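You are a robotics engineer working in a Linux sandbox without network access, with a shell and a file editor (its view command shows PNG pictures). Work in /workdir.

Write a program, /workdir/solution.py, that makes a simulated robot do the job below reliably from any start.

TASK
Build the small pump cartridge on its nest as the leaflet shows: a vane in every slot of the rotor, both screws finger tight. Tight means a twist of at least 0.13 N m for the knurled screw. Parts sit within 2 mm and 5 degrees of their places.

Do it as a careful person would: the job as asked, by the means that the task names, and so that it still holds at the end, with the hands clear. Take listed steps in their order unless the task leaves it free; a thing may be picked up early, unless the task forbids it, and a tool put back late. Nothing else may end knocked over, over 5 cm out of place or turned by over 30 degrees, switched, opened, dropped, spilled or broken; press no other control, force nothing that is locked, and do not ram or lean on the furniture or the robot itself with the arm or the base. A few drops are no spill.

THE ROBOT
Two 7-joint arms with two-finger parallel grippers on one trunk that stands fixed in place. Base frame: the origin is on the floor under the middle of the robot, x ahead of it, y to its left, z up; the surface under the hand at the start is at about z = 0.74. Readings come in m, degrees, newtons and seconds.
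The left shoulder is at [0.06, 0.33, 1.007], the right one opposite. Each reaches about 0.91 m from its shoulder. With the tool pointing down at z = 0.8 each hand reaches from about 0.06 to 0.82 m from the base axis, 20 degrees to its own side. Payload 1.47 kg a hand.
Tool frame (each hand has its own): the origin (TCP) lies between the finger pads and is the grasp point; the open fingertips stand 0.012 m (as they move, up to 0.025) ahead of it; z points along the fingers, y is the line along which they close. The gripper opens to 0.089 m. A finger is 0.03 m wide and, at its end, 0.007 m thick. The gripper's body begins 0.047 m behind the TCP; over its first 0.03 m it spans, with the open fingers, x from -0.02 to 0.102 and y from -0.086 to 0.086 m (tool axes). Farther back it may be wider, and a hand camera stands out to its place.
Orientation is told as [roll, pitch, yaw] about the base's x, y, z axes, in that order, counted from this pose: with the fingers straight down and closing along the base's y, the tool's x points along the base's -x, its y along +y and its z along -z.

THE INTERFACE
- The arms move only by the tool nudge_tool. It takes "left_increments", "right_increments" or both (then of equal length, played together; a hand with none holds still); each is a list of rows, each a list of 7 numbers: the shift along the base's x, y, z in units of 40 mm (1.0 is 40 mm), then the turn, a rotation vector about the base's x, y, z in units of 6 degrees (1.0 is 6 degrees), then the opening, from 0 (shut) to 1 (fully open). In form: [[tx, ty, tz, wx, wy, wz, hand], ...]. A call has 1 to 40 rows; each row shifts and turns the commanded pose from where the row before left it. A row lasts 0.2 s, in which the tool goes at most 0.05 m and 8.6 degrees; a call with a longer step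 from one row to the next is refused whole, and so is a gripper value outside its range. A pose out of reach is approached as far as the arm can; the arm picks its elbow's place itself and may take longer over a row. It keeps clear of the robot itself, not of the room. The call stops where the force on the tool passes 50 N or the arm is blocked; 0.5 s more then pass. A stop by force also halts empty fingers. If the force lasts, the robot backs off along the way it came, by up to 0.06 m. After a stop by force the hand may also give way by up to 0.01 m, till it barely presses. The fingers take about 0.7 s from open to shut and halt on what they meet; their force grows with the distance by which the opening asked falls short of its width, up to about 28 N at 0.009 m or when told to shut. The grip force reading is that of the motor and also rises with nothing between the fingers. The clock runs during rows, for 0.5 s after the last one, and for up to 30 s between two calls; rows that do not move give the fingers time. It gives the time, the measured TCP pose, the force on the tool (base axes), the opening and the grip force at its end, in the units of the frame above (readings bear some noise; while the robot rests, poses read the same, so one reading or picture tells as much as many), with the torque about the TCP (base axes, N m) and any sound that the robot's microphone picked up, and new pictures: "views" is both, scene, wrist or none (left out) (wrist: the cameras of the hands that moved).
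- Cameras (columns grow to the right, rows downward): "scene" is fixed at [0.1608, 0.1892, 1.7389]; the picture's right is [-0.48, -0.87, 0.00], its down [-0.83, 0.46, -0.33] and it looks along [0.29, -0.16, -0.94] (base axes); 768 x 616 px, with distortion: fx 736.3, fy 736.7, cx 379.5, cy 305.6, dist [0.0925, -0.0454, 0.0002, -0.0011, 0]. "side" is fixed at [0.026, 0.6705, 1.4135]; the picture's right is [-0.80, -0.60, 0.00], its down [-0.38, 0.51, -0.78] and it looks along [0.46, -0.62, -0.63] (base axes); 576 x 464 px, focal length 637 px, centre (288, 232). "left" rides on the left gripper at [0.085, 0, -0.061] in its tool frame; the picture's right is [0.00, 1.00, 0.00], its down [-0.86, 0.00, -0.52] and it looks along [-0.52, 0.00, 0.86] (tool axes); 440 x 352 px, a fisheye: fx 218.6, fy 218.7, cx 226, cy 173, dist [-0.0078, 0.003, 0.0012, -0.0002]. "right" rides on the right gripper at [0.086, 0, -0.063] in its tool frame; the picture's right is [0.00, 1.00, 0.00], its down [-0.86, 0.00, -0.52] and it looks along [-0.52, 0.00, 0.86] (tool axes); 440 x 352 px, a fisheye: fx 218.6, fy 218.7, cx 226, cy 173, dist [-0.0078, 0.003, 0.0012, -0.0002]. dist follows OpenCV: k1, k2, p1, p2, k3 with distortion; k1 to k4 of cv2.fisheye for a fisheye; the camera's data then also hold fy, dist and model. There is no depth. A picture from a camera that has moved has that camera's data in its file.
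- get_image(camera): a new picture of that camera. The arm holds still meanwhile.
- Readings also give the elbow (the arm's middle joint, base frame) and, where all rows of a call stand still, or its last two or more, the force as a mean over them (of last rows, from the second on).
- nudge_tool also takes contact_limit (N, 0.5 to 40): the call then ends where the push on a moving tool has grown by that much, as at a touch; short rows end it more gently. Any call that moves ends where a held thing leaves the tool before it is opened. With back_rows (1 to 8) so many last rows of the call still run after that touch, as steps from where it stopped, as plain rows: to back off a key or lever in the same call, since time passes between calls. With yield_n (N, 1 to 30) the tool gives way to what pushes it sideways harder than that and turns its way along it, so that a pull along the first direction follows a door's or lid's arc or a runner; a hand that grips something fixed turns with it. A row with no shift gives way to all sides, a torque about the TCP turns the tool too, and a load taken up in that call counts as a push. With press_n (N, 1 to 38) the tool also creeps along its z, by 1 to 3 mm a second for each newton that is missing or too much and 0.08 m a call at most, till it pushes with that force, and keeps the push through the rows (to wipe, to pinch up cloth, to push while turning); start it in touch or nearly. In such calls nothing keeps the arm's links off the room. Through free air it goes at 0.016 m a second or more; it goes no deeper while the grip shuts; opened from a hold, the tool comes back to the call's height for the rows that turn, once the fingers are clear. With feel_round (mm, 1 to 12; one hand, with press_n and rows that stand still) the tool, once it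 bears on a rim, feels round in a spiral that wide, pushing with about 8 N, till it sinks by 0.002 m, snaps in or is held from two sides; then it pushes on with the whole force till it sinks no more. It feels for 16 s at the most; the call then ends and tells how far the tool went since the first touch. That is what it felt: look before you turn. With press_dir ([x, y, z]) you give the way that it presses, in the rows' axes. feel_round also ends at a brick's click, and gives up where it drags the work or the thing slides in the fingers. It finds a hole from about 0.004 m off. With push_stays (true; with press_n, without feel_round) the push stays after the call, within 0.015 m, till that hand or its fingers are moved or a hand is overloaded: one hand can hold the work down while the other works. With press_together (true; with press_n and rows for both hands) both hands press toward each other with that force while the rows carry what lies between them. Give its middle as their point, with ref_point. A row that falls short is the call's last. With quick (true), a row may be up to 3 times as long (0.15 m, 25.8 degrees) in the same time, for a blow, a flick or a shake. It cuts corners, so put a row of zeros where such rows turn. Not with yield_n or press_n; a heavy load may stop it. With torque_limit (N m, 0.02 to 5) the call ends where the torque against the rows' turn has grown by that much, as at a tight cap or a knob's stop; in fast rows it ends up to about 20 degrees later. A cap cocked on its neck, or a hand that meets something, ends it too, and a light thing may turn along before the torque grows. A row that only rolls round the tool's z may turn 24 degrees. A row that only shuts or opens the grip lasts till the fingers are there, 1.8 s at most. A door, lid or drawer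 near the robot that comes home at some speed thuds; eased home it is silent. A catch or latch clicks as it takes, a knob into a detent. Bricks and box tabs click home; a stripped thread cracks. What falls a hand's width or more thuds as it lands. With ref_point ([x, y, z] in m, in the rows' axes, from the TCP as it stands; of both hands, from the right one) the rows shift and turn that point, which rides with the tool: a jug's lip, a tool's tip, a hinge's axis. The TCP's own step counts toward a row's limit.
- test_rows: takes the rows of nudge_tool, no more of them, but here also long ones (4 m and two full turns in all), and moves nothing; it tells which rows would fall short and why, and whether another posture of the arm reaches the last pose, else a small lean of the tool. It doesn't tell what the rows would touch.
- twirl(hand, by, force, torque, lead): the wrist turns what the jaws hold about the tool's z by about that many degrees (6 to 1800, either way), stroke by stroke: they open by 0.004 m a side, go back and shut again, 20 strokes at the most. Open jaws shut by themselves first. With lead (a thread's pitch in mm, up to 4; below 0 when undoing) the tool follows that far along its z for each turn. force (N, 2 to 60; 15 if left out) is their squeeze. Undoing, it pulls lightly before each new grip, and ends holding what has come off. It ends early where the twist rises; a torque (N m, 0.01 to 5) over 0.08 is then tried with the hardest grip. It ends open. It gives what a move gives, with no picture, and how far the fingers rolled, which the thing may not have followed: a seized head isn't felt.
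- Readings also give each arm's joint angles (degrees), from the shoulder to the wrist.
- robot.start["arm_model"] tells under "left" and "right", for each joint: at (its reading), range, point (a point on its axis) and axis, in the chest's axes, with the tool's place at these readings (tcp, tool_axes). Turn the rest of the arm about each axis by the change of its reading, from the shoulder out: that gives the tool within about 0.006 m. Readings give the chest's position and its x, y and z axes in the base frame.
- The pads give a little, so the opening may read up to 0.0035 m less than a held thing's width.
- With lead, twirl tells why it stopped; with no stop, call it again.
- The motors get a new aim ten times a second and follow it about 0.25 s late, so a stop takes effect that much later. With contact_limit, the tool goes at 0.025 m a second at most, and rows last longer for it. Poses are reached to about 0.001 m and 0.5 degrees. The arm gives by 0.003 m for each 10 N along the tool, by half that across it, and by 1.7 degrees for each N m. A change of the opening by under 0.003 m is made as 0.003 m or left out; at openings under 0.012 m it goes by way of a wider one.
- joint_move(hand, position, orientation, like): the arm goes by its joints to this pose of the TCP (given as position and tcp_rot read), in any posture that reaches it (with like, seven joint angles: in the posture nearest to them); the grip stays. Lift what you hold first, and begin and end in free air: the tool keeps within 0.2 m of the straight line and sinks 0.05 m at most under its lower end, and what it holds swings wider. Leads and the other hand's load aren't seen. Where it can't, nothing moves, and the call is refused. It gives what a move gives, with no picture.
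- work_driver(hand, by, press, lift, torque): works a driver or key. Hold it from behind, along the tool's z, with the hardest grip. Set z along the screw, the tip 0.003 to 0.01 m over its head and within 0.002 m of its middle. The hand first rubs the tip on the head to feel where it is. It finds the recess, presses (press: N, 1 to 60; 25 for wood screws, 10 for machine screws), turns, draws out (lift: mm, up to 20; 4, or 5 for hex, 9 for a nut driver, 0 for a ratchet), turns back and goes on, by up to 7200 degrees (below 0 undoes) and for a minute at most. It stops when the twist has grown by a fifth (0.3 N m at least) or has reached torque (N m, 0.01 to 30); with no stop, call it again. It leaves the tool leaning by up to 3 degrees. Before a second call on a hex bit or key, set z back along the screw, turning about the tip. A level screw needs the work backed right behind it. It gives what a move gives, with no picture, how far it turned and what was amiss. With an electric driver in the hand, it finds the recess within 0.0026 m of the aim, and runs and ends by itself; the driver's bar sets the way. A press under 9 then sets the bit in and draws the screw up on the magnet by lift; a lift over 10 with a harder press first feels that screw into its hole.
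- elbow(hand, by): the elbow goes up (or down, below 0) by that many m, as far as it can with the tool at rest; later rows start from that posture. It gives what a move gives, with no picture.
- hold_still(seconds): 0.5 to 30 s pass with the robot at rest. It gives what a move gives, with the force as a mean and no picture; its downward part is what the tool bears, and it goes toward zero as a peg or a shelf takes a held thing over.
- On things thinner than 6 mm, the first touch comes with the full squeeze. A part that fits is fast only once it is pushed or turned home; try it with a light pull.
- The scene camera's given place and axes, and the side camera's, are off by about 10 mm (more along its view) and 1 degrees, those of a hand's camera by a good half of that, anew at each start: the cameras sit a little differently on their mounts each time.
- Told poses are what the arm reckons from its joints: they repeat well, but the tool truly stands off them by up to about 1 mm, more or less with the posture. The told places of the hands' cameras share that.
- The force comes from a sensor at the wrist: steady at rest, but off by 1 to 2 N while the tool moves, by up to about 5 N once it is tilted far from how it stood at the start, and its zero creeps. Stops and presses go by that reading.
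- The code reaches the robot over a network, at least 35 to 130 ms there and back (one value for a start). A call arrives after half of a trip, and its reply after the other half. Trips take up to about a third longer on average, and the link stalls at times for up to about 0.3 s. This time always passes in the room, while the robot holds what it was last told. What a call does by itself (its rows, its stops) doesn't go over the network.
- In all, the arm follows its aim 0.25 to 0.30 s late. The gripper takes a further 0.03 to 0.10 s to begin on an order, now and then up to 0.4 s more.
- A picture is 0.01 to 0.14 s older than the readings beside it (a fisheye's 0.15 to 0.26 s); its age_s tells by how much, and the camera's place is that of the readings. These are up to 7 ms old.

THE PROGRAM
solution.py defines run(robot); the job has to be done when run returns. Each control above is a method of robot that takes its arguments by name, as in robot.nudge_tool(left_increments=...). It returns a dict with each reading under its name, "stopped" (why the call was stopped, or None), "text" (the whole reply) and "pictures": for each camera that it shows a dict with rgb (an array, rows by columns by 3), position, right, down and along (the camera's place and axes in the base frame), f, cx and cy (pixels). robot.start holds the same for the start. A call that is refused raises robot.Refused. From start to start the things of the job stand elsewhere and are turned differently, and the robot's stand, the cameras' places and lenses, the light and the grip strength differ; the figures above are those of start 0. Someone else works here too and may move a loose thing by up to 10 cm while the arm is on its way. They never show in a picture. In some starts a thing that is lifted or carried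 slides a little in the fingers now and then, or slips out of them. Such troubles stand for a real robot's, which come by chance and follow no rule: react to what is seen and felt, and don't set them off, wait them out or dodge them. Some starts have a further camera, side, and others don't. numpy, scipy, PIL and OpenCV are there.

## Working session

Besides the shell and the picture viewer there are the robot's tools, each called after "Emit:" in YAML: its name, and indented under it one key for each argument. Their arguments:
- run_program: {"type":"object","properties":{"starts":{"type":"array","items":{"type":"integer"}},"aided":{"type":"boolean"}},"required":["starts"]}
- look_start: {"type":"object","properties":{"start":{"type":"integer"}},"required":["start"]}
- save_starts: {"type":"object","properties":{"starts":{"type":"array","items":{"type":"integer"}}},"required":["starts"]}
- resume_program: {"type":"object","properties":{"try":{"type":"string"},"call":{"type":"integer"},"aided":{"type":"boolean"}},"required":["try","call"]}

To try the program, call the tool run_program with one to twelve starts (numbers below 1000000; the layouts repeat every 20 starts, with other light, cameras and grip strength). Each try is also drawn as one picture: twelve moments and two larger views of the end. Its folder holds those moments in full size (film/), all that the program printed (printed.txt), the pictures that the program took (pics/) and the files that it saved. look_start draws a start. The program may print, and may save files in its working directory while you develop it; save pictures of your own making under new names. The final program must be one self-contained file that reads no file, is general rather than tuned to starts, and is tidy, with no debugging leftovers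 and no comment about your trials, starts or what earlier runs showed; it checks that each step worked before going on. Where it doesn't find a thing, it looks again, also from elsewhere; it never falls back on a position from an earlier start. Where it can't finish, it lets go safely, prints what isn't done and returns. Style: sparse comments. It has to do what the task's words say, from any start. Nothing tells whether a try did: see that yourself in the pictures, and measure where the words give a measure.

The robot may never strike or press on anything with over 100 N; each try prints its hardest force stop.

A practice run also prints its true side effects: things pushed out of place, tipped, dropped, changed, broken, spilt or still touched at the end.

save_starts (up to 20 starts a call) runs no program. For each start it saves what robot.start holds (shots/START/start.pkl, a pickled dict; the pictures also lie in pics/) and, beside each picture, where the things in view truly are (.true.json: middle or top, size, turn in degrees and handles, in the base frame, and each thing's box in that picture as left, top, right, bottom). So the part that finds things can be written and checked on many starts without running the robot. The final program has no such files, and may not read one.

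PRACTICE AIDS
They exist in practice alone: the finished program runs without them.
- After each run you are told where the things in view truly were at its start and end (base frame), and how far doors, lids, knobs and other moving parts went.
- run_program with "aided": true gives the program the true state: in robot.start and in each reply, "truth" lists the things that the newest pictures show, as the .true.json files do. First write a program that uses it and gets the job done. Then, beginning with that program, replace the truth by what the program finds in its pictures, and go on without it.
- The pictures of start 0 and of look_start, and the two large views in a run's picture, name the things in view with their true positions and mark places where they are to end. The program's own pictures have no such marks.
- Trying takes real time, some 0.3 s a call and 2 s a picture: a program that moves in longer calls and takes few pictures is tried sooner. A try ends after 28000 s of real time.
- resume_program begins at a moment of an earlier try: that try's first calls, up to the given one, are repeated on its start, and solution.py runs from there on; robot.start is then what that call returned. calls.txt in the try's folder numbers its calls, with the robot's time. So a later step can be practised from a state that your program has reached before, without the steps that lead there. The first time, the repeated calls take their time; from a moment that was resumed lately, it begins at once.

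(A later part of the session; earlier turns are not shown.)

```bash
cd /workdir; cat src/e_cell.py
```

```text
# ---------------------------------------------------------------- the cell

TRAYS = {"vane tray": ((38, 88), 13), "pin tray": ((78, 25), 23)}
BENCH_CENTRE, BENCH_REACH = (570, 70), (280, 500)
LEVEL = (0.05, 0.02, 0.02)


def near_yaw(pose, like, period):
    return flat(*pose[:3, 3], yaw_of(like) + wrap(yaw_of(pose) - yaw_of(like), period))


class Cell:
    def __init__(self, robot):
        self.robot = robot
        self.arms = [Arm(robot, "left"), Arm(robot, "right")]
        self.large = [Thing(name) for name in ("nest", "plate", "ring", "rotor", "cover", "vane tray", "pin tray")]
        self.nest, self.plate, self.ring, self.rotor, self.cover, self.vane_tray, self.pin_tray = self.large
        self.vanes = [Thing("vane", pocket, self.vane_tray) for pocket in VANE_POCKETS]
        self.dowels = [Thing("dowel", pocket, self.pin_tray) for pocket in DOWEL_POCKETS]
        self.screws = [Thing("screw", pocket, self.pin_tray) for pocket in SCREW_POCKETS]
        self.things = self.large + self.vanes + self.dowels + self.screws
        self.active, self.inspected, self.fitted, self.origin = None, [], [], None

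    # ------------------------------------------------------------ getting about

    def posts(self, *without):
        return np.array([post for thing in self.things if thing not in without and thing.parent not in self.arms
                         for post in thing.posts()])

    def park(self, arm):
        spot = flat(arm.shoulder[0] + 190, arm.shoulder[1] + arm.sign * 290, 1000, 180)
        arm.go(shifted(arm.aim, UP * max(0, 930 - arm.pose[2, 3])), spot)
        if arm is self.active:
            self.active = None

    def use(self, arm):
        if self.active not in (None, arm):
            self.park(self.active)
        self.active = arm
        if arm.nest is not None:
            self.nest.put(arm.nest)

    def travel(self, arm, goal, opening=None):
        """Up, across clear of everything, and down."""
        points = hand_points(*sorted((arm.width, opening or arm.width)))[::3]
        if arm.load:
            points = np.vstack([points, apply(arm.load.local, arm.load.underside())])
        posts, pose, height = self.posts(), arm.aim, min(arm.aim[2, 3], goal[2, 3])
        for row in np.array(arm.rows_to([goal], 12)):
            pose = frame(pose[:3, 3] + 40 * row[:3], turn(6 * row[3:6]) @ pose[:3, :3])
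            at = apply(pose, points)
            beside, above = gaps(at, posts)
            lowest = min(above[beside < 22].min(initial=1e3), at[:, 2].min() - TABLE - 26)
            height = max(height, pose[2, 3] + (18 if arm.load else 10) - lowest)
        first, last = (shifted(p, UP * max(0, height - p[2, 3])) for p in (arm.aim, goal))
        rows = arm.rows_to([first, last, goal], 25 if arm.load else 40)
        if opening:
            for row in rows[len(arm.rows_to([first], 40)):]:
                row[6] = opening / OPEN
            arm.opening = opening
        stopped = arm.send(rows + arm.still(3))
        if not stopped and max(arm.miss(goal)) > 2:
            stopped = arm.go(goal, speed=20, rest=3)
        if stopped or max(arm.miss(goal)) > 2.5:
            raise Trouble(f"the {arm.side} hand did not get where it was sent")

    # ------------------------------------------------------------ looking

    def survey(self):
        view = View(self.robot.get_image(camera="scene")["pictures"]["scene"])
        options = [search_blue(view, *TRAYS[thing.name], BENCH_CENTRE, BENCH_REACH) if thing.name in TRAYS
                   else search(view, thing.kind.shape, BENCH_CENTRE, BENCH_REACH, 1.6, count=4) for thing in self.large]
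        best = max((choice for choice in itertools.product(*options)
                    if all(apart(a[1], b[1]) > 45 for a, b in itertools.combinations(choice, 2))),
                   key=lambda choice: sum(score for score, _ in choice))
        for thing, (_, pose) in zip(self.large, best):
            thing.put(pose)
        self.orient_pin_tray(view)
        log([(t.name, round(s, 2), t.pose[:2, 3].round().tolist(), round(yaw_of(t.pose))) for t, (s, p) in zip(self.large, best)])

    def orient_pin_tray(self, view):
        """The end with the black screw heads is the darker one."""
        def brightness(pose):
            heads = np.vstack([apply(pose @ pocket, arc(4, 70, 8)[:, :3]) for pocket in SCREW_POCKETS])
            return view.sample(view.project(heads)[None]).max(2).mean()
        log("pin tray ends", brightness(self.pin_tray.pose), brightness(self.pin_tray.pose @ flat(yaw=180)))
        self.pin_tray.put(min((self.pin_tray.pose @ flat(yaw=yaw) for yaw in (0, 180)), key=brightness))

    def calibrate(self, arm):
        """Finds how the hand's camera sits on its mount, and the nest, from looks all round it."""
        self.use(arm)
        nest = self.nest.pose
        views, seen = [], []
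        for winding, height, back, aside in ((180, 160, 30, 0), (270, 120, 0, 50), (330, 140, 0, -40), (225, 110, 0, -50),
                                             (130, 110, 10, 50), (80, 120, 60, 0), (35, 130, 0, 0)):
            heading = arm.heading(nest)
            spot = flat(*nest[:2, 3], TABLE + height, heading) @ flat(-back, aside)
            while arm.slack(spot) < 25:
                spot = shifted(spot, -polar(5, heading))
            arm.go(flat(*spot[:3, 3], arm.heading(spot) + arm.sign * winding), rest=3)
            view = arm.look()
            _, guess = max((search(view, NEST, nest[:2, 3], 50, 1.4, TABLE + dz, yaw_of(nest) + np.arange(-8, 9, 2))[0]
                            for dz in range(-28, 29, 4)), key=lambda f: f[0])
            pose, share = fit(view, NEST, guess, (5, 5, 5, 1, 1, 2))
            if share > 0.45:
                views.append(view)
                seen.append(pose)
        if len(views) < 4:
            raise Trouble(f"the {arm.side} camera does not find the nest")
        nest = flat(*np.mean([pose[:2, 3] for pose in seen], 0), TABLE, yaw_of(seen[0]))

        def locate(x, k):
            wobble = twist(x[9 + 6 * k:15 + 6 * k]) if len(x) > 9 else np.eye(4)
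            return inverse(views[k].hand @ wobble @ arm.mount @ twist(x[:6])) @ nest @ flat(x[6], x[7], 0, x[8])

        def misfit(x):
            return np.concatenate([0.02 * x[:6]] + [untwist(inverse(locate(x, k)) @ inverse(view.pose) @ pose)
                                                    for k, (view, pose) in enumerate(zip(views, seen))])

        start = np.r_[least_squares(misfit, np.zeros(9), loss="soft_l1").x, np.zeros(6 * len(views))]
        x, share = refine([(view, NEST, lambda x, k=k: locate(x, k)) for k, view in enumerate(views)],
                          [30] * 3 + [3] * 3 + [30, 30, 10] + ([0.5] * 3 + [0.12] * 3) * len(views), (3, 2, 1.5, 1.5), start)
        arm.mount = arm.mount @ twist(x[:6])
        arm.nest = nest @ flat(x[6], x[7], 0, x[8])
        correction = arm.nest[:3, 3] - self.nest.pose[:3, 3]
        for thing in self.large:
            thing.put(shifted(thing.pose, correction))
        self.nest.put(arm.nest)
        log("mount", x[:6], "nest", untwist(self.nest.pose)[[0, 1, 5]], round(share, 2), x[9:].reshape(-1, 6).std(0))

    def measure(self, view, thing, leeway=1.0, turning=2.0):
        """Corrects the pose of a thing that is about where it is thought to be."""
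        radii = (2, 1.5, 1.5) if leeway < 1 else (3, 2, 1.5, 1.5) if leeway < 2 else (4, 3, 2, 1.5, 1.5)
        pose, share = fit(view, thing.kind.shape, thing.pose, (leeway, leeway, *LEVEL, turning), radii)
        log("measure", thing.name, round(share, 2), untwist(inverse(thing.pose) @ pose)[[0, 1, 5]], untwist(inverse(self.nest.pose) @ pose)[[0, 1, 5]] if thing in self.fitted else "")
        if share > 0.45:
            thing.put(near_yaw(shifted(pose, UP * (thing.pose[2, 3] - pose[2, 3])), pose, 360), thing.parent)
        return share > 0.45

    def locate(self, view, thing, reach, centre=None):
        """Finds a large thing that stands on the bench."""
        centre, shape = thing.pose[:2, 3] if centre is None else centre, thing.kind.shape
        guesses = (search_blue(view, *TRAYS[thing.name], centre, reach, count=1) if thing.name in TRAYS
                   else search(view, shape, centre, reach, 1.0 if reach < 60 else 1.3, count=3))
        fits = [fit(view, shape, guess, (3, 3, *LEVEL, 3)) for _, guess in guesses
                if all(apart(guess, other.pose) > 30 for other in self.large if other is not thing)]
        pose, share = max(fits, key=lambda f: f[1], default=(thing.pose, 0))
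        pose = near_yaw(shifted(pose, UP * (TABLE - pose[2, 3])), thing.pose, shape.period)
        log("locate", thing.name, [round(g[0], 2) for g in guesses], [round(f[1], 2) for f in fits], untwist(inverse(thing.pose) @ pose)[[0, 1, 5]])
        if share > 0.5:
            thing.put(pose)
        return share > 0.5

    def overlook(self, pose, winding=180, height=140):
        """A look from above with a hand's camera."""
        arm = max(self.arms, key=lambda arm: min(arm.slack(pose), 40) + (arm is self.active))
        self.use(arm)
        heading = arm.heading(pose)
        spot = flat(*pose[:2, 3], TABLE + height, heading + arm.sign * winding) @ flat(45)
        while arm.slack(spot) < 20:
            spot = shifted(spot, -polar(5, heading))
        self.travel(arm, spot, OPEN)
        return arm.look()

    def inspect(self, thing):
        """Looks for a large thing round its last place, from several sides if need be, then all over the bench."""
        for winding in (180, 90, 270):
            if self.locate(self.overlook(thing.pose, winding), thing, 130):
                self.inspected.append(thing)
                return
        raise Trouble(f"the {thing.name} is not to be seen")

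    def spot(self, view, part):
        if part in self.large:
            return self.locate(view, part, 40)
        if not self.measure(view, part.parent, 3, 3):
            return False
        self.measure(view, part, 0.7)
        return True

    def in_hand(self, view, part):
        if part not in self.large:
            return
        local = inverse(view.pose) @ view.hand @ flat(*part.local[:3, 3] + UP * part.kind.height / 2)
        rest = flat(z=-part.kind.height / 2) @ frame(rotation=part.local[:3, :3])
        sights = [(view, part.kind.shape, lambda x: local @ twist(x) @ rest)]
        x, share = max((refine(sights, (2, 1, 4, 0.3, 2, 3), (4, 3, 2, 1.5, 1.5), (0, 0, -drop, 0, 0, 0))
                        for drop in (0, 3, 6, 9, 12)), key=lambda f: f[1])
        if share > 0.4:
            part.local = inverse(view.hand) @ view.pose @ local @ twist(x) @ rest
        log("held", part.name, round(share, 2), x, "y", part.local[1, 3].round(2))

    # ------------------------------------------------------------ handling

    def seats(self, part):
        """The free places for a part."""
        yaw = yaw_of(self.plate.local)
        if part is self.plate:
            return [Seat(self.nest, flat(0, 0, PLATE_TOP - 21.1, half), 45) for half in (0, 180)]
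        if part is self.ring:
            return [Seat(self.nest, flat(0, 0, PLATE_TOP, yaw + half), 44) for half in (0, 180)]
        if part is self.cover:
            return [Seat(self.nest, flat(0, 0, RING_TOP, yaw + half), 20) for half in (0, 180)]
        if part is self.rotor:
            return [Seat(self.nest, flat(0, 0, PLATE_TOP, slot), 24, TABLE + RING_TOP) for slot in range(0, 360, 36)]
        if part.name == "vane":
            seats = [Seat(self.rotor, flat(*polar(VANE_CIRCLE, slot), slot + half), 24, TABLE + RING_TOP)
                     for slot in range(0, 360, 36) for half in (0, 180)]
        else:
            host, angles, z, entry = ((self.plate, DOWEL_ANGLES, 12.1, 9) if part.name == "dowel"
                                      else (self.cover, SCREW_ANGLES, -24, 36))
            seats = [Seat(host, flat(*polar(HOLE_CIRCLE, angle)[:2], z, spin), entry)
                     for angle in angles for spin in range(0, 360, 30)]
        return [seat for seat in seats
                if all(apart(seat.pose, other.pose) > 6 for other in self.fitted if other.name == part.name)]

    def plan(self, part, seats):
        """The best arm, grasp and seat for a part."""
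        kind, posts = part.kind, self.posts(part)
        points = hand_points(kind.width, kind.opening)
        wall = max(thing.pose[0, 3] for thing in self.large) + 50
        best = (math.inf, None)
        for tilt, closing, half, offset in itertools.product((0, 6, -6, 12, -12, 18, -18, 25, -25), kind.closings,
                                                             (90, -90), kind.offsets):
            if abs(tilt) > best[0]:
                break
            grasp = grasp_pose(kind, closing + half, offset, tilt)
            pick = part.pose @ grasp
            arms = [arm for arm in self.arms if arm.reaches(pick) and arm.reaches(shifted(pick, UP * 80), 4)]
            if not arms:
                continue
            at_pick = apply(pick, points)
            room = clearance(at_pick, posts)
            if room < 1:
                continue
            cost = abs(tilt) + 40 / room + 0.2 * abs(offset)
            cost += 0.3 * max(0, (at_pick[:, 0] - 0.45 * (at_pick[:, 2] - TABLE)).max() - wall)
            for seat in seats:
                place = seat.pose @ grasp
                place = shifted(place, UP * max(0, seat.floor + 2 - lowest_finger(place, kind.width)))
                able = [arm for arm in arms if arm.reaches(place) and arm.reaches(shifted(place, UP * 60), 4)]
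                if not able or cost > best[0]:
                    continue
                space = clearance(apply(place, points), posts)
                for arm in able if space > 1 else ():
                    total = (cost + 20 / space + 60 / min(arm.slack(pick), arm.slack(place)) + 2 * (arm is not self.active)
                             + abs(arm.winding(pick) - arm.winding(place)) / 120)
                    if seat.host is self.rotor:
                        total += self.slot_span(seat.pose)[1] - RING_BORE[1]
                    if total < best[0]:
                        best = (total, (arm, grasp, seat))
                        log_note = (arm.side, round(float(total), 1), closing + half, offset, tilt, round(float(room), 1), round(float(space), 1), round(arm.winding(pick)), round(arm.winding(place)))
        if best[1] is None:
            raise Trouble(f"no hand can bring the {part.name} to its place")
        log("plan", part.name, log_note)
        return best[1]

    def slot_span(self, pose):
        """From the rotor's middle through a vane's place: the direction, and how far it is to the ring."""
        way = polar(1, bearing(pose[:3, 3] - self.rotor.pose[:3, 3]))
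        bore = inverse(self.ring.pose @ flat(yaw=135))
        start, step = apply(bore, self.rotor.pose[:3, 3])[:2] / RING_BORE, (bore[:3, :3] @ way)[:2] / RING_BORE
        return way, max(np.roots([step @ step, 2 * start @ step, start @ start - 1]).real)

    def pick(self, part):
        kind = part.kind
        if part.parent and part.parent not in self.inspected:
            self.inspect(part.parent)
        for _ in range(4):
            arm, grasp, seat = self.plan(part, self.seats(part))
            self.use(arm)
            before = part.pose
            self.travel(arm, shifted(part.pose @ grasp, UP * (kind.height - kind.tip + 25)), kind.opening)
            if not self.spot(arm.look(), part):
                self.inspect(part.parent or part)
                continue
            change = untwist(inverse(before) @ part.pose)
            if np.linalg.norm(change[:3]) < 6 and abs(change[5]) < 6:
                break
        else:
            raise Trouble(f"the {part.name} is not where it was seen")
        goal = part.pose @ grasp
        over = shifted(goal, UP * (kind.height - kind.tip + 5))
        arm.go(over, speed=15, rest=1)
        if kind.opening - kind.width < 8:
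            arm.settle(over, 0.5)
        if not arm.push(goal, 3, 4) and arm.pose[2, 3] > goal[2, 3] + 2.5:
            raise Trouble(f"the fingers met something at the {part.name}")
        arm.grip(0, 2)
        log("grip", round(arm.width, 1), arm.force, untwist(inverse(goal) @ arm.pose))
        if not max(kind.width - 3.5, 2) < arm.width < kind.width + 2:
            arm.grip(kind.opening)
            raise Trouble(f"the {part.name} is not in the fingers")
        self.origin = Seat(part.parent, part.local, part.parent.kind.height - 5 if part.parent else 0)
        part.local, part.parent = centred(part, inverse(arm.pose) @ part.pose), arm
        arm.load, arm.grasped = part, arm.width
        arm.rise(self.origin.entry + 12, 6, 2)
        if part in self.large:
            self.in_hand(arm.look(), part)
        return arm, seat

    def mouth(self, view, part, seat):
        """Where a part has to be aimed, going by a fresh look at what takes it."""
        if seat.host not in (None, self.nest):
            self.measure(view, seat.host)
        pose = seat.pose
        if seat.floor > TABLE:
            self.measure(view, self.ring)
            if part is self.rotor:
                return flat(*self.ring.pose[:2, 3], pose[2, 3], yaw_of(pose))
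            way, span = self.slot_span(pose)
            return shifted(pose, way * (min((SLOT_ROOT + span) / 2, VANE_CIRCLE + 0.8) - VANE_CIRCLE))
        return pose

    def gauge(self, arm, part, seat):
        """Touches the flat beside a hole, to learn how far the part hangs out of the fingers."""
        beside = shifted(seat.pose, UP * seat.entry + 0.3 * (seat.host.pose - seat.pose)[:3, 3] * (1, 1, 0))
        arm.go(shifted(beside, UP * 14) @ inverse(part.local), speed=10)
        arm.push(shifted(beside, -UP * 4) @ inverse(part.local), 1.5, 4)
        log("gauge", part.pose[2, 3] - beside[2, 3])
        part.put(shifted(part.pose, UP * (beside[2, 3] - 0.3 - part.pose[2, 3])), arm)
        arm.rise(6)

    def insert(self, arm, part, seat):
        """Brings a held part into its seat, as deep as the fingers can go."""
        def hand(pose, height):
            return shifted(pose, UP * height) @ inverse(part.local)

        self.travel(arm, hand(seat.pose, seat.entry + 14))
        for attempt in range(4):
            view = arm.look()
            self.in_hand(view, part)
            mouth = self.mouth(view, part, seat)
            if seat.host is self.plate:
                self.gauge(arm, part, seat)
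            depth = max(seat.floor + 1 - lowest_finger(hand(mouth, 0), arm.width), 0)
            end = hand(mouth, depth or 3)[2, 3]
            leeway = 12 if part.name == "screw" or seat.host in (None, self.pin_tray) else 2.5
            over = hand(mouth, seat.entry + 2)
            if arm.push(over, 3, 4):
                arm.settle(over)
            log("over", untwist(inverse(mouth) @ part.pose)[[0, 1, 2, 5]], arm.force)
            if arm.push(hand(mouth, max(seat.entry - 5, depth or 3)), 1, 9):
                arm.lower(end, 2, 8)
            log("down", attempt, untwist(inverse(mouth) @ part.pose)[[0, 1, 2, 5]], arm.force)
            if attempt and arm.pose[2, 3] > end + leeway:
                arm.feel(2 + attempt)
                log("felt", untwist(inverse(mouth) @ part.pose)[[0, 1, 2, 5]], arm.force)
            if arm.pose[2, 3] < end + leeway:
                break
            arm.rise(hand(mouth, seat.entry + 14)[2, 3] - arm.pose[2, 3], 6, 0)
            arm.go(hand(seat.pose, seat.entry + 14), speed=6, rest=3)
        else:
            raise Trouble(f"the {part.name} does not go in")
        if seat.host is self.rotor:
            self.root_vane(arm, part)
        elif seat.host is self.nest:
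            arm.settle(hand(seat.pose, part.pose[2, 3] - seat.pose[2, 3]))
        if not depth:
            arm.lower(hand(mouth, -2)[2, 3], 1.5, 5)
        log("seated", untwist(inverse(seat.pose) @ part.pose)[[0, 1, 2, 5]], arm.force)

    def root_vane(self, arm, vane):
        """Turns the rotor true by the vane, and slides the vane to the root of its slot."""
        middle = flat(*self.rotor.pose[:2, 3])
        way = self.slot_span(vane.pose)[0]
        error = wrap(bearing(way) - yaw_of(self.nest.pose), 36)
        if abs(error) > 1.5:
            steps = [middle @ flat(yaw=-error * share) @ inverse(middle) for share in (0.25, 0.5, 0.75, 1)]
            arm.go(*[step @ arm.aim for step in steps], speed=1.5, contact_limit=8)
            self.rotor.put(middle @ flat(yaw=-wrap(yaw_of(self.rotor.local), 36)) @ inverse(middle) @ self.rotor.pose, self.nest)
            log("turned", error, arm.force)
            way = self.slot_span(vane.pose)[0]
        if self.slot_span(vane.pose)[1] > VANE_CIRCLE + 7:
            log("root from", apart(vane.pose, self.rotor.pose), "camera outside" if arm.pose[:3, 0] @ way < 0 else "camera inside")
            arm.go(shifted(arm.aim, -5 * way), speed=0.7, contact_limit=3)
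            log("root at", apart(vane.pose, self.rotor.pose), arm.force @ way)

    def release(self, arm, part, seat):
        kind = part.kind
        arm.load = None
        arm.grip(kind.opening, 2)
        part.local, part.parent = seat.local, seat.host
        if seat.floor > TABLE:
            arm.grip(0)
            if arm.width > 2:
                log("stuck", arm.width)
                arm.grip(kind.opening)
                arm.rise(kind.height - kind.tip + 4)
                arm.grip(0)
                arm.lower(arm.pose[2, 3] - lowest_finger(arm.pose, 0) + seat.floor - 2, 1.5, 10)
                if lowest_finger(arm.pose, 0) > seat.floor + 2:
                    raise Trouble(f"the {part.name} sticks out")
            arm.opening = kind.opening
        arm.rise(kind.height - kind.tip + 25, 10, 3)

    def verify(self, arm, part):
        if part.name in ("vane", "screw"):
            return
        view, seat = arm.look(), part.pose
        if part is self.rotor:
            part.put(search(view, ROTOR, seat[:2, 3], 1, 0.7, seat[2, 3], yaw_of(seat) + np.arange(-18, 18, 2))[0][1], self.nest)
        if not self.measure(view, part) and part in self.large or apart(part.pose, seat) > 2.5:
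            raise Trouble(f"the {part.name} does not sit right")
        if part.name == "dowel":
            self.measure(view, self.plate)

    def fit_part(self, part):
        arm, seat = self.pick(part)
        self.insert(arm, part, seat)
        self.release(arm, part, seat)
        self.fitted.append(part)
        self.verify(arm, part)
        log("truth", told_truth(self.robot, part.pose))

    def put_back(self, arm):
        part = arm.load
        self.insert(arm, part, self.origin)
        self.release(arm, part, self.origin)

    def build(self, part):
        for _ in range(5):
            try:
                return self.fit_part(part)
            except Slipped as trouble:
                log("TROUBLE", trouble)
                self.find_dropped(self.active, part)
            except Trouble as trouble:
                log("TROUBLE", trouble)
                if part in self.fitted:
                    raise
                if self.active.load:
                    self.put_back(self.active)
        raise Trouble(f"the {part.name} could not be fitted")

    def find_dropped(self, arm, part):
        arm.load = None
        arm.send(arm.still(10))
        part.put(flat(*part.pose[:2, 3], TABLE, yaw_of(part.pose)))
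        log("dropped at", arm.pose[:3, 3], [t for t in arm.reply.get("truth", []) if t["name"].endswith(part.name)])
        if part not in self.large:
            self.overlook(part.pose)
            raise Trouble(f"a {part.name} fell")
        self.inspect(part)
```

Emit:
run_program:
  starts: [0,7,14,15]
  aided: true

```text
start 0: the program ran to its end; ended at 747 s after 383 calls; force stops 0; side effects: none; picture: runs/011_start0/film.png
truly, at the start (base frame, m): outlet plate middle [0.439, 0.147, 0.75], turned -46.0 degrees; small cam ring middle [0.578, 0.389, 0.752], turned 142.0 degrees; slotted rotor middle [0.582, -0.06, 0.752], turned 71.0 degrees; small vane middle [0.412, -0.025, 0.757], turned -28.0 degrees; small vane middle [0.396, -0.055, 0.757], turned -28.0 degrees; small vane middle [0.38, -0.085, 0.757], turned -28.0 degrees; small vane middle [0.364, -0.115, 0.757], turned -28.0 degrees; small vane middle [0.348, -0.145, 0.757], turned -28.0 degrees; small vane middle [0.447, -0.044, 0.757], turned -28.0 degrees; small vane middle [0.431, -0.074, 0.757], turned -28.0 degrees; small vane middle [0.415, -0.104, 0.757], turned -28.0 degrees; small vane middle [0.399, -0.134, 0.757], turned -28.0 degrees; small vane middle [0.383, -0.164, 0.757], turned -28.0 degrees; inlet cover middle [0.587, 0.235, 0.753], turned -130.0 degrees; short dowel middle [0.531, -0.146, 0.771], turned -76.0 degrees; short dowel middle [0.541, -0.185, 0.771], turned -76.0 degrees
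truly, at the end (base frame, m): outlet plate middle [0.5, 0.05, 0.77], turned -89.0 degrees; small cam ring middle [0.5, 0.05, 0.792], turned 90.0 degrees; slotted rotor middle [0.5, 0.05, 0.792], turned 91.0 degrees; small vane middle [0.512, 0.067, 0.792], turned 55.0 degrees; small vane middle [0.52, 0.043, 0.792], turned -16.0 degrees; small vane middle [0.522, 0.058, 0.792], turned 20.0 degrees; small vane middle [0.479, 0.055, 0.792], turned -17.0 degrees; small vane middle [0.478, 0.041, 0.792], turned 19.0 degrees; small vane middle [0.486, 0.066, 0.792], turned -52.0 degrees; small vane middle [0.513, 0.032, 0.792], turned -53.0 degrees; small vane middle [0.5, 0.027, 0.792], turned -89.0 degrees; small vane middle [0.488, 0.032, 0.792], turned 56.0 degrees; small vane middle [0.499, 0.072, 0.792], turned -89.0 degrees; inlet cover middle [0.5, 0.049, 0.817], turned -89.0 degrees; short dowel middle [0.464, 0.049, 0.798], turned -28.0 degrees; short dowel middle [0.535, 0.05, 0.798], turned -90.0 degrees
 real 707 cpu 30

start 7: the program ran to its end; ended at 292 s after 152 calls; force stops 0; side effects: none; picture: runs/011_start7/film.png
truly, at the start (base frame, m): outlet plate middle [0.604, 0.1, 0.75], turned -120.0 degrees; small cam ring middle [0.445, 0.275, 0.752], turned -139.0 degrees; slotted rotor middle [0.407, -0.061, 0.752], turned 58.0 degrees; small vane middle [0.447, -0.151, 0.757], turned -15.0 degrees; small vane middle [0.438, -0.184, 0.757], turned -15.0 degrees; small vane middle [0.429, -0.217, 0.757], turned -15.0 degrees; small vane middle [0.42, -0.25, 0.757], turned -15.0 degrees; small vane middle [0.412, -0.283, 0.757], turned -15.0 degrees; small vane middle [0.485, -0.162, 0.757], turned -15.0 degrees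; small vane middle [0.477, -0.195, 0.757], turned -15.0 degrees; small vane middle [0.468, -0.227, 0.757], turned -15.0 degrees; small vane middle [0.459, -0.26, 0.757], turned -15.0 degrees; small vane middle [0.45, -0.293, 0.757], turned -15.0 degrees; inlet cover middle [0.602, 0.35, 0.753], turned -61.0 degrees; short dowel middle [0.573, -0.206, 0.771], turned -100.0 degrees; short dowel middle [0.566, -0.245, 0.771], turned -100.0 degrees
truly, at the end (base frame, m): outlet plate middle [0.55, -0.001, 0.77], turned -90.0 degrees; small cam ring middle [0.55, -0.001, 0.792], turned -90.0 degrees; slotted rotor middle [0.55, 0.0, 0.792], turned 90.0 degrees; small vane middle [0.447, -0.151, 0.757], turned -15.0 degrees; small vane middle [0.438, -0.184, 0.757], turned -15.0 degrees; small vane middle [0.429, -0.217, 0.757], turned -15.0 degrees; small vane middle [0.42, -0.25, 0.757], turned -15.0 degrees; small vane middle [0.411, -0.283, 0.757], turned -15.0 degrees; small vane middle [0.562, -0.082, 0.742], turned 135.0 degrees; small vane middle [0.477, -0.195, 0.757], turned -15.0 degrees; small vane middle [0.468, -0.228, 0.757], turned -15.0 degrees; small vane middle [0.459, -0.26, 0.757], turned -15.0 degrees; small vane middle [0.45, -0.293, 0.757], turned -15.0 degrees; inlet cover middle [0.602, 0.35, 0.753], turned -61.0 degrees; short dowel middle [0.514, -0.001, 0.797], turned -91.0 degrees; short dowel middle [0.585, 0.0, 0.797], turned -89.0 degrees
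d: the vane slipped out of the fingers

During handling of the above exception, another exception occurred:

Traceback (most recent call last):
  File "solution.py", line 1147, in run
    try: _run(r)
         ~~~~^^^
  File "solution.py", line 1088, in run
    c.build(p)
    ~~~~~~~^^^
  File "solution.py", line 1063, in build
    self.find_dropped(self.active, part)
    ~~~~~~~~~~~~~~~~~^^^^^^^^^^^^^^^^^^^
  File "solution.py", line 1139, in g
    return f(self, *a, **k)
  File "solution.py", line 1079, in find_dropped
    raise Trouble(f"a {part.name} fell")
<run_path>.Trouble: a vane fell

 149    STOP stopped in row 13 (left hand): the held thing left the tool; the commanded pose is now the measur
 149 TROUBLE the vane slipped out of the fingers
 real 284 cpu 27

start 14: the program ran to its end; ended at 744 s after 395 calls; force stops 0; side effects: none; picture: runs/011_start14/film.png
truly, at the start (base frame, m): outlet plate middle [0.729, -0.009, 0.75], turned -14.0 degrees; small cam ring middle [0.653, 0.215, 0.752], turned -75.0 degrees; slotted rotor middle [0.537, -0.064, 0.752], turned 9.0 degrees; small vane middle [0.511, -0.234, 0.757], turned 12.0 degrees; small vane middle [0.519, -0.267, 0.757], turned 12.0 degrees; small vane middle [0.526, -0.3, 0.757], turned 12.0 degrees; small vane middle [0.533, -0.333, 0.757], turned 12.0 degrees; small vane middle [0.541, -0.367, 0.757], turned 12.0 degrees; small vane middle [0.55, -0.225, 0.757], turned 12.0 degrees; small vane middle [0.558, -0.258, 0.757], turned 12.0 degrees; small vane middle [0.565, -0.291, 0.757], turned 12.0 degrees; small vane middle [0.572, -0.325, 0.757], turned 12.0 degrees; small vane middle [0.58, -0.358, 0.757], turned 12.0 degrees; inlet cover middle [0.608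, 0.091, 0.753], turned -55.0 degrees; short dowel middle [0.734, -0.183, 0.771], turned -120.0 degrees; short dowel middle [0.714, -0.218, 0.771], turned -120.0 degrees
truly, at the end (base frame, m): outlet plate middle [0.65, -0.05, 0.77], turned -90.0 degrees; small cam ring middle [0.649, -0.05, 0.792], turned -90.0 degrees; slotted rotor middle [0.65, -0.05, 0.792], turned 17.0 degrees; small vane middle [0.663, -0.033, 0.792], turned 53.0 degrees; small vane middle [0.65, -0.029, 0.792], turned 89.0 degrees; small vane middle [0.65, -0.072, 0.792], turned 89.0 degrees; small vane middle [0.638, -0.032, 0.792], turned 125.0 degrees; small vane middle [0.662, -0.067, 0.792], turned 125.0 degrees; small vane middle [0.63, -0.056, 0.792], turned 17.0 degrees; small vane middle [0.672, -0.043, 0.792], turned 18.0 degrees; small vane middle [0.629, -0.043, 0.792], turned -19.0 degrees; small vane middle [0.67, -0.057, 0.792], turned -19.0 degrees; small vane middle [0.635, -0.07, 0.792], turned 54.0 degrees; inlet cover middle [0.649, -0.05, 0.817], turned -90.0 degrees; short dowel middle [0.685, -0.05, 0.797], turned -83.0 degrees; short dowel middle [0.614, -0.05, 0.798], turned -86.0 degrees
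 real 699 cpu 29

start 15: the program ran to its end; ended at 767 s after 415 calls; force stops 0; side effects: none; picture: runs/011_start15/film.png
truly, at the start (base frame, m): outlet plate middle [0.501, 0.145, 0.75], turned 93.0 degrees; small cam ring middle [0.726, 0.446, 0.752], turned -166.0 degrees; slotted rotor middle [0.623, 0.267, 0.752], turned -54.0 degrees; small vane middle [0.536, 0.03, 0.757], turned -7.0 degrees; small vane middle [0.532, -0.003, 0.757], turned -7.0 degrees; small vane middle [0.528, -0.037, 0.757], turned -7.0 degrees; small vane middle [0.523, -0.071, 0.757], turned -7.0 degrees; small vane middle [0.519, -0.105, 0.757], turned -7.0 degrees; small vane middle [0.576, 0.025, 0.757], turned -7.0 degrees; small vane middle [0.572, -0.008, 0.757], turned -7.0 degrees; small vane middle [0.567, -0.042, 0.757], turned -7.0 degrees; small vane middle [0.563, -0.076, 0.757], turned -7.0 degrees; small vane middle [0.559, -0.11, 0.757], turned -7.0 degrees; inlet cover middle [0.739, 0.205, 0.753], turned -61.0 degrees; short dowel middle [0.756, -0.036, 0.771], turned -124.0 degrees; short dowel middle [0.733, -0.069, 0.771], turned -124.0 degrees
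truly, at the end (base frame, m): outlet plate middle [0.65, 0.1, 0.77], turned 89.0 degrees; small cam ring middle [0.65, 0.1, 0.792], turned 89.0 degrees; slotted rotor middle [0.65, 0.1, 0.792], turned -54.0 degrees; small vane middle [0.663, 0.118, 0.792], turned 55.0 degrees; small vane middle [0.67, 0.094, 0.792], turned -17.0 degrees; small vane middle [0.629, 0.107, 0.792], turned -18.0 degrees; small vane middle [0.67, 0.107, 0.792], turned 20.0 degrees; small vane middle [0.63, 0.094, 0.792], turned 19.0 degrees; small vane middle [0.65, 0.123, 0.792], turned -90.0 degrees; small vane middle [0.637, 0.117, 0.792], turned -54.0 degrees; small vane middle [0.663, 0.083, 0.792], turned -54.0 degrees; small vane middle [0.65, 0.079, 0.792], turned 90.0 degrees; small vane middle [0.637, 0.083, 0.792], turned 54.0 degrees; inlet cover middle [0.65, 0.1, 0.817], turned -91.0 degrees; short dowel middle [0.614, 0.101, 0.797], turned -152.0 degrees; short dowel middle [0.685, 0.099, 0.798], turned -136.0 degrees
 real 752 cpu 30
```

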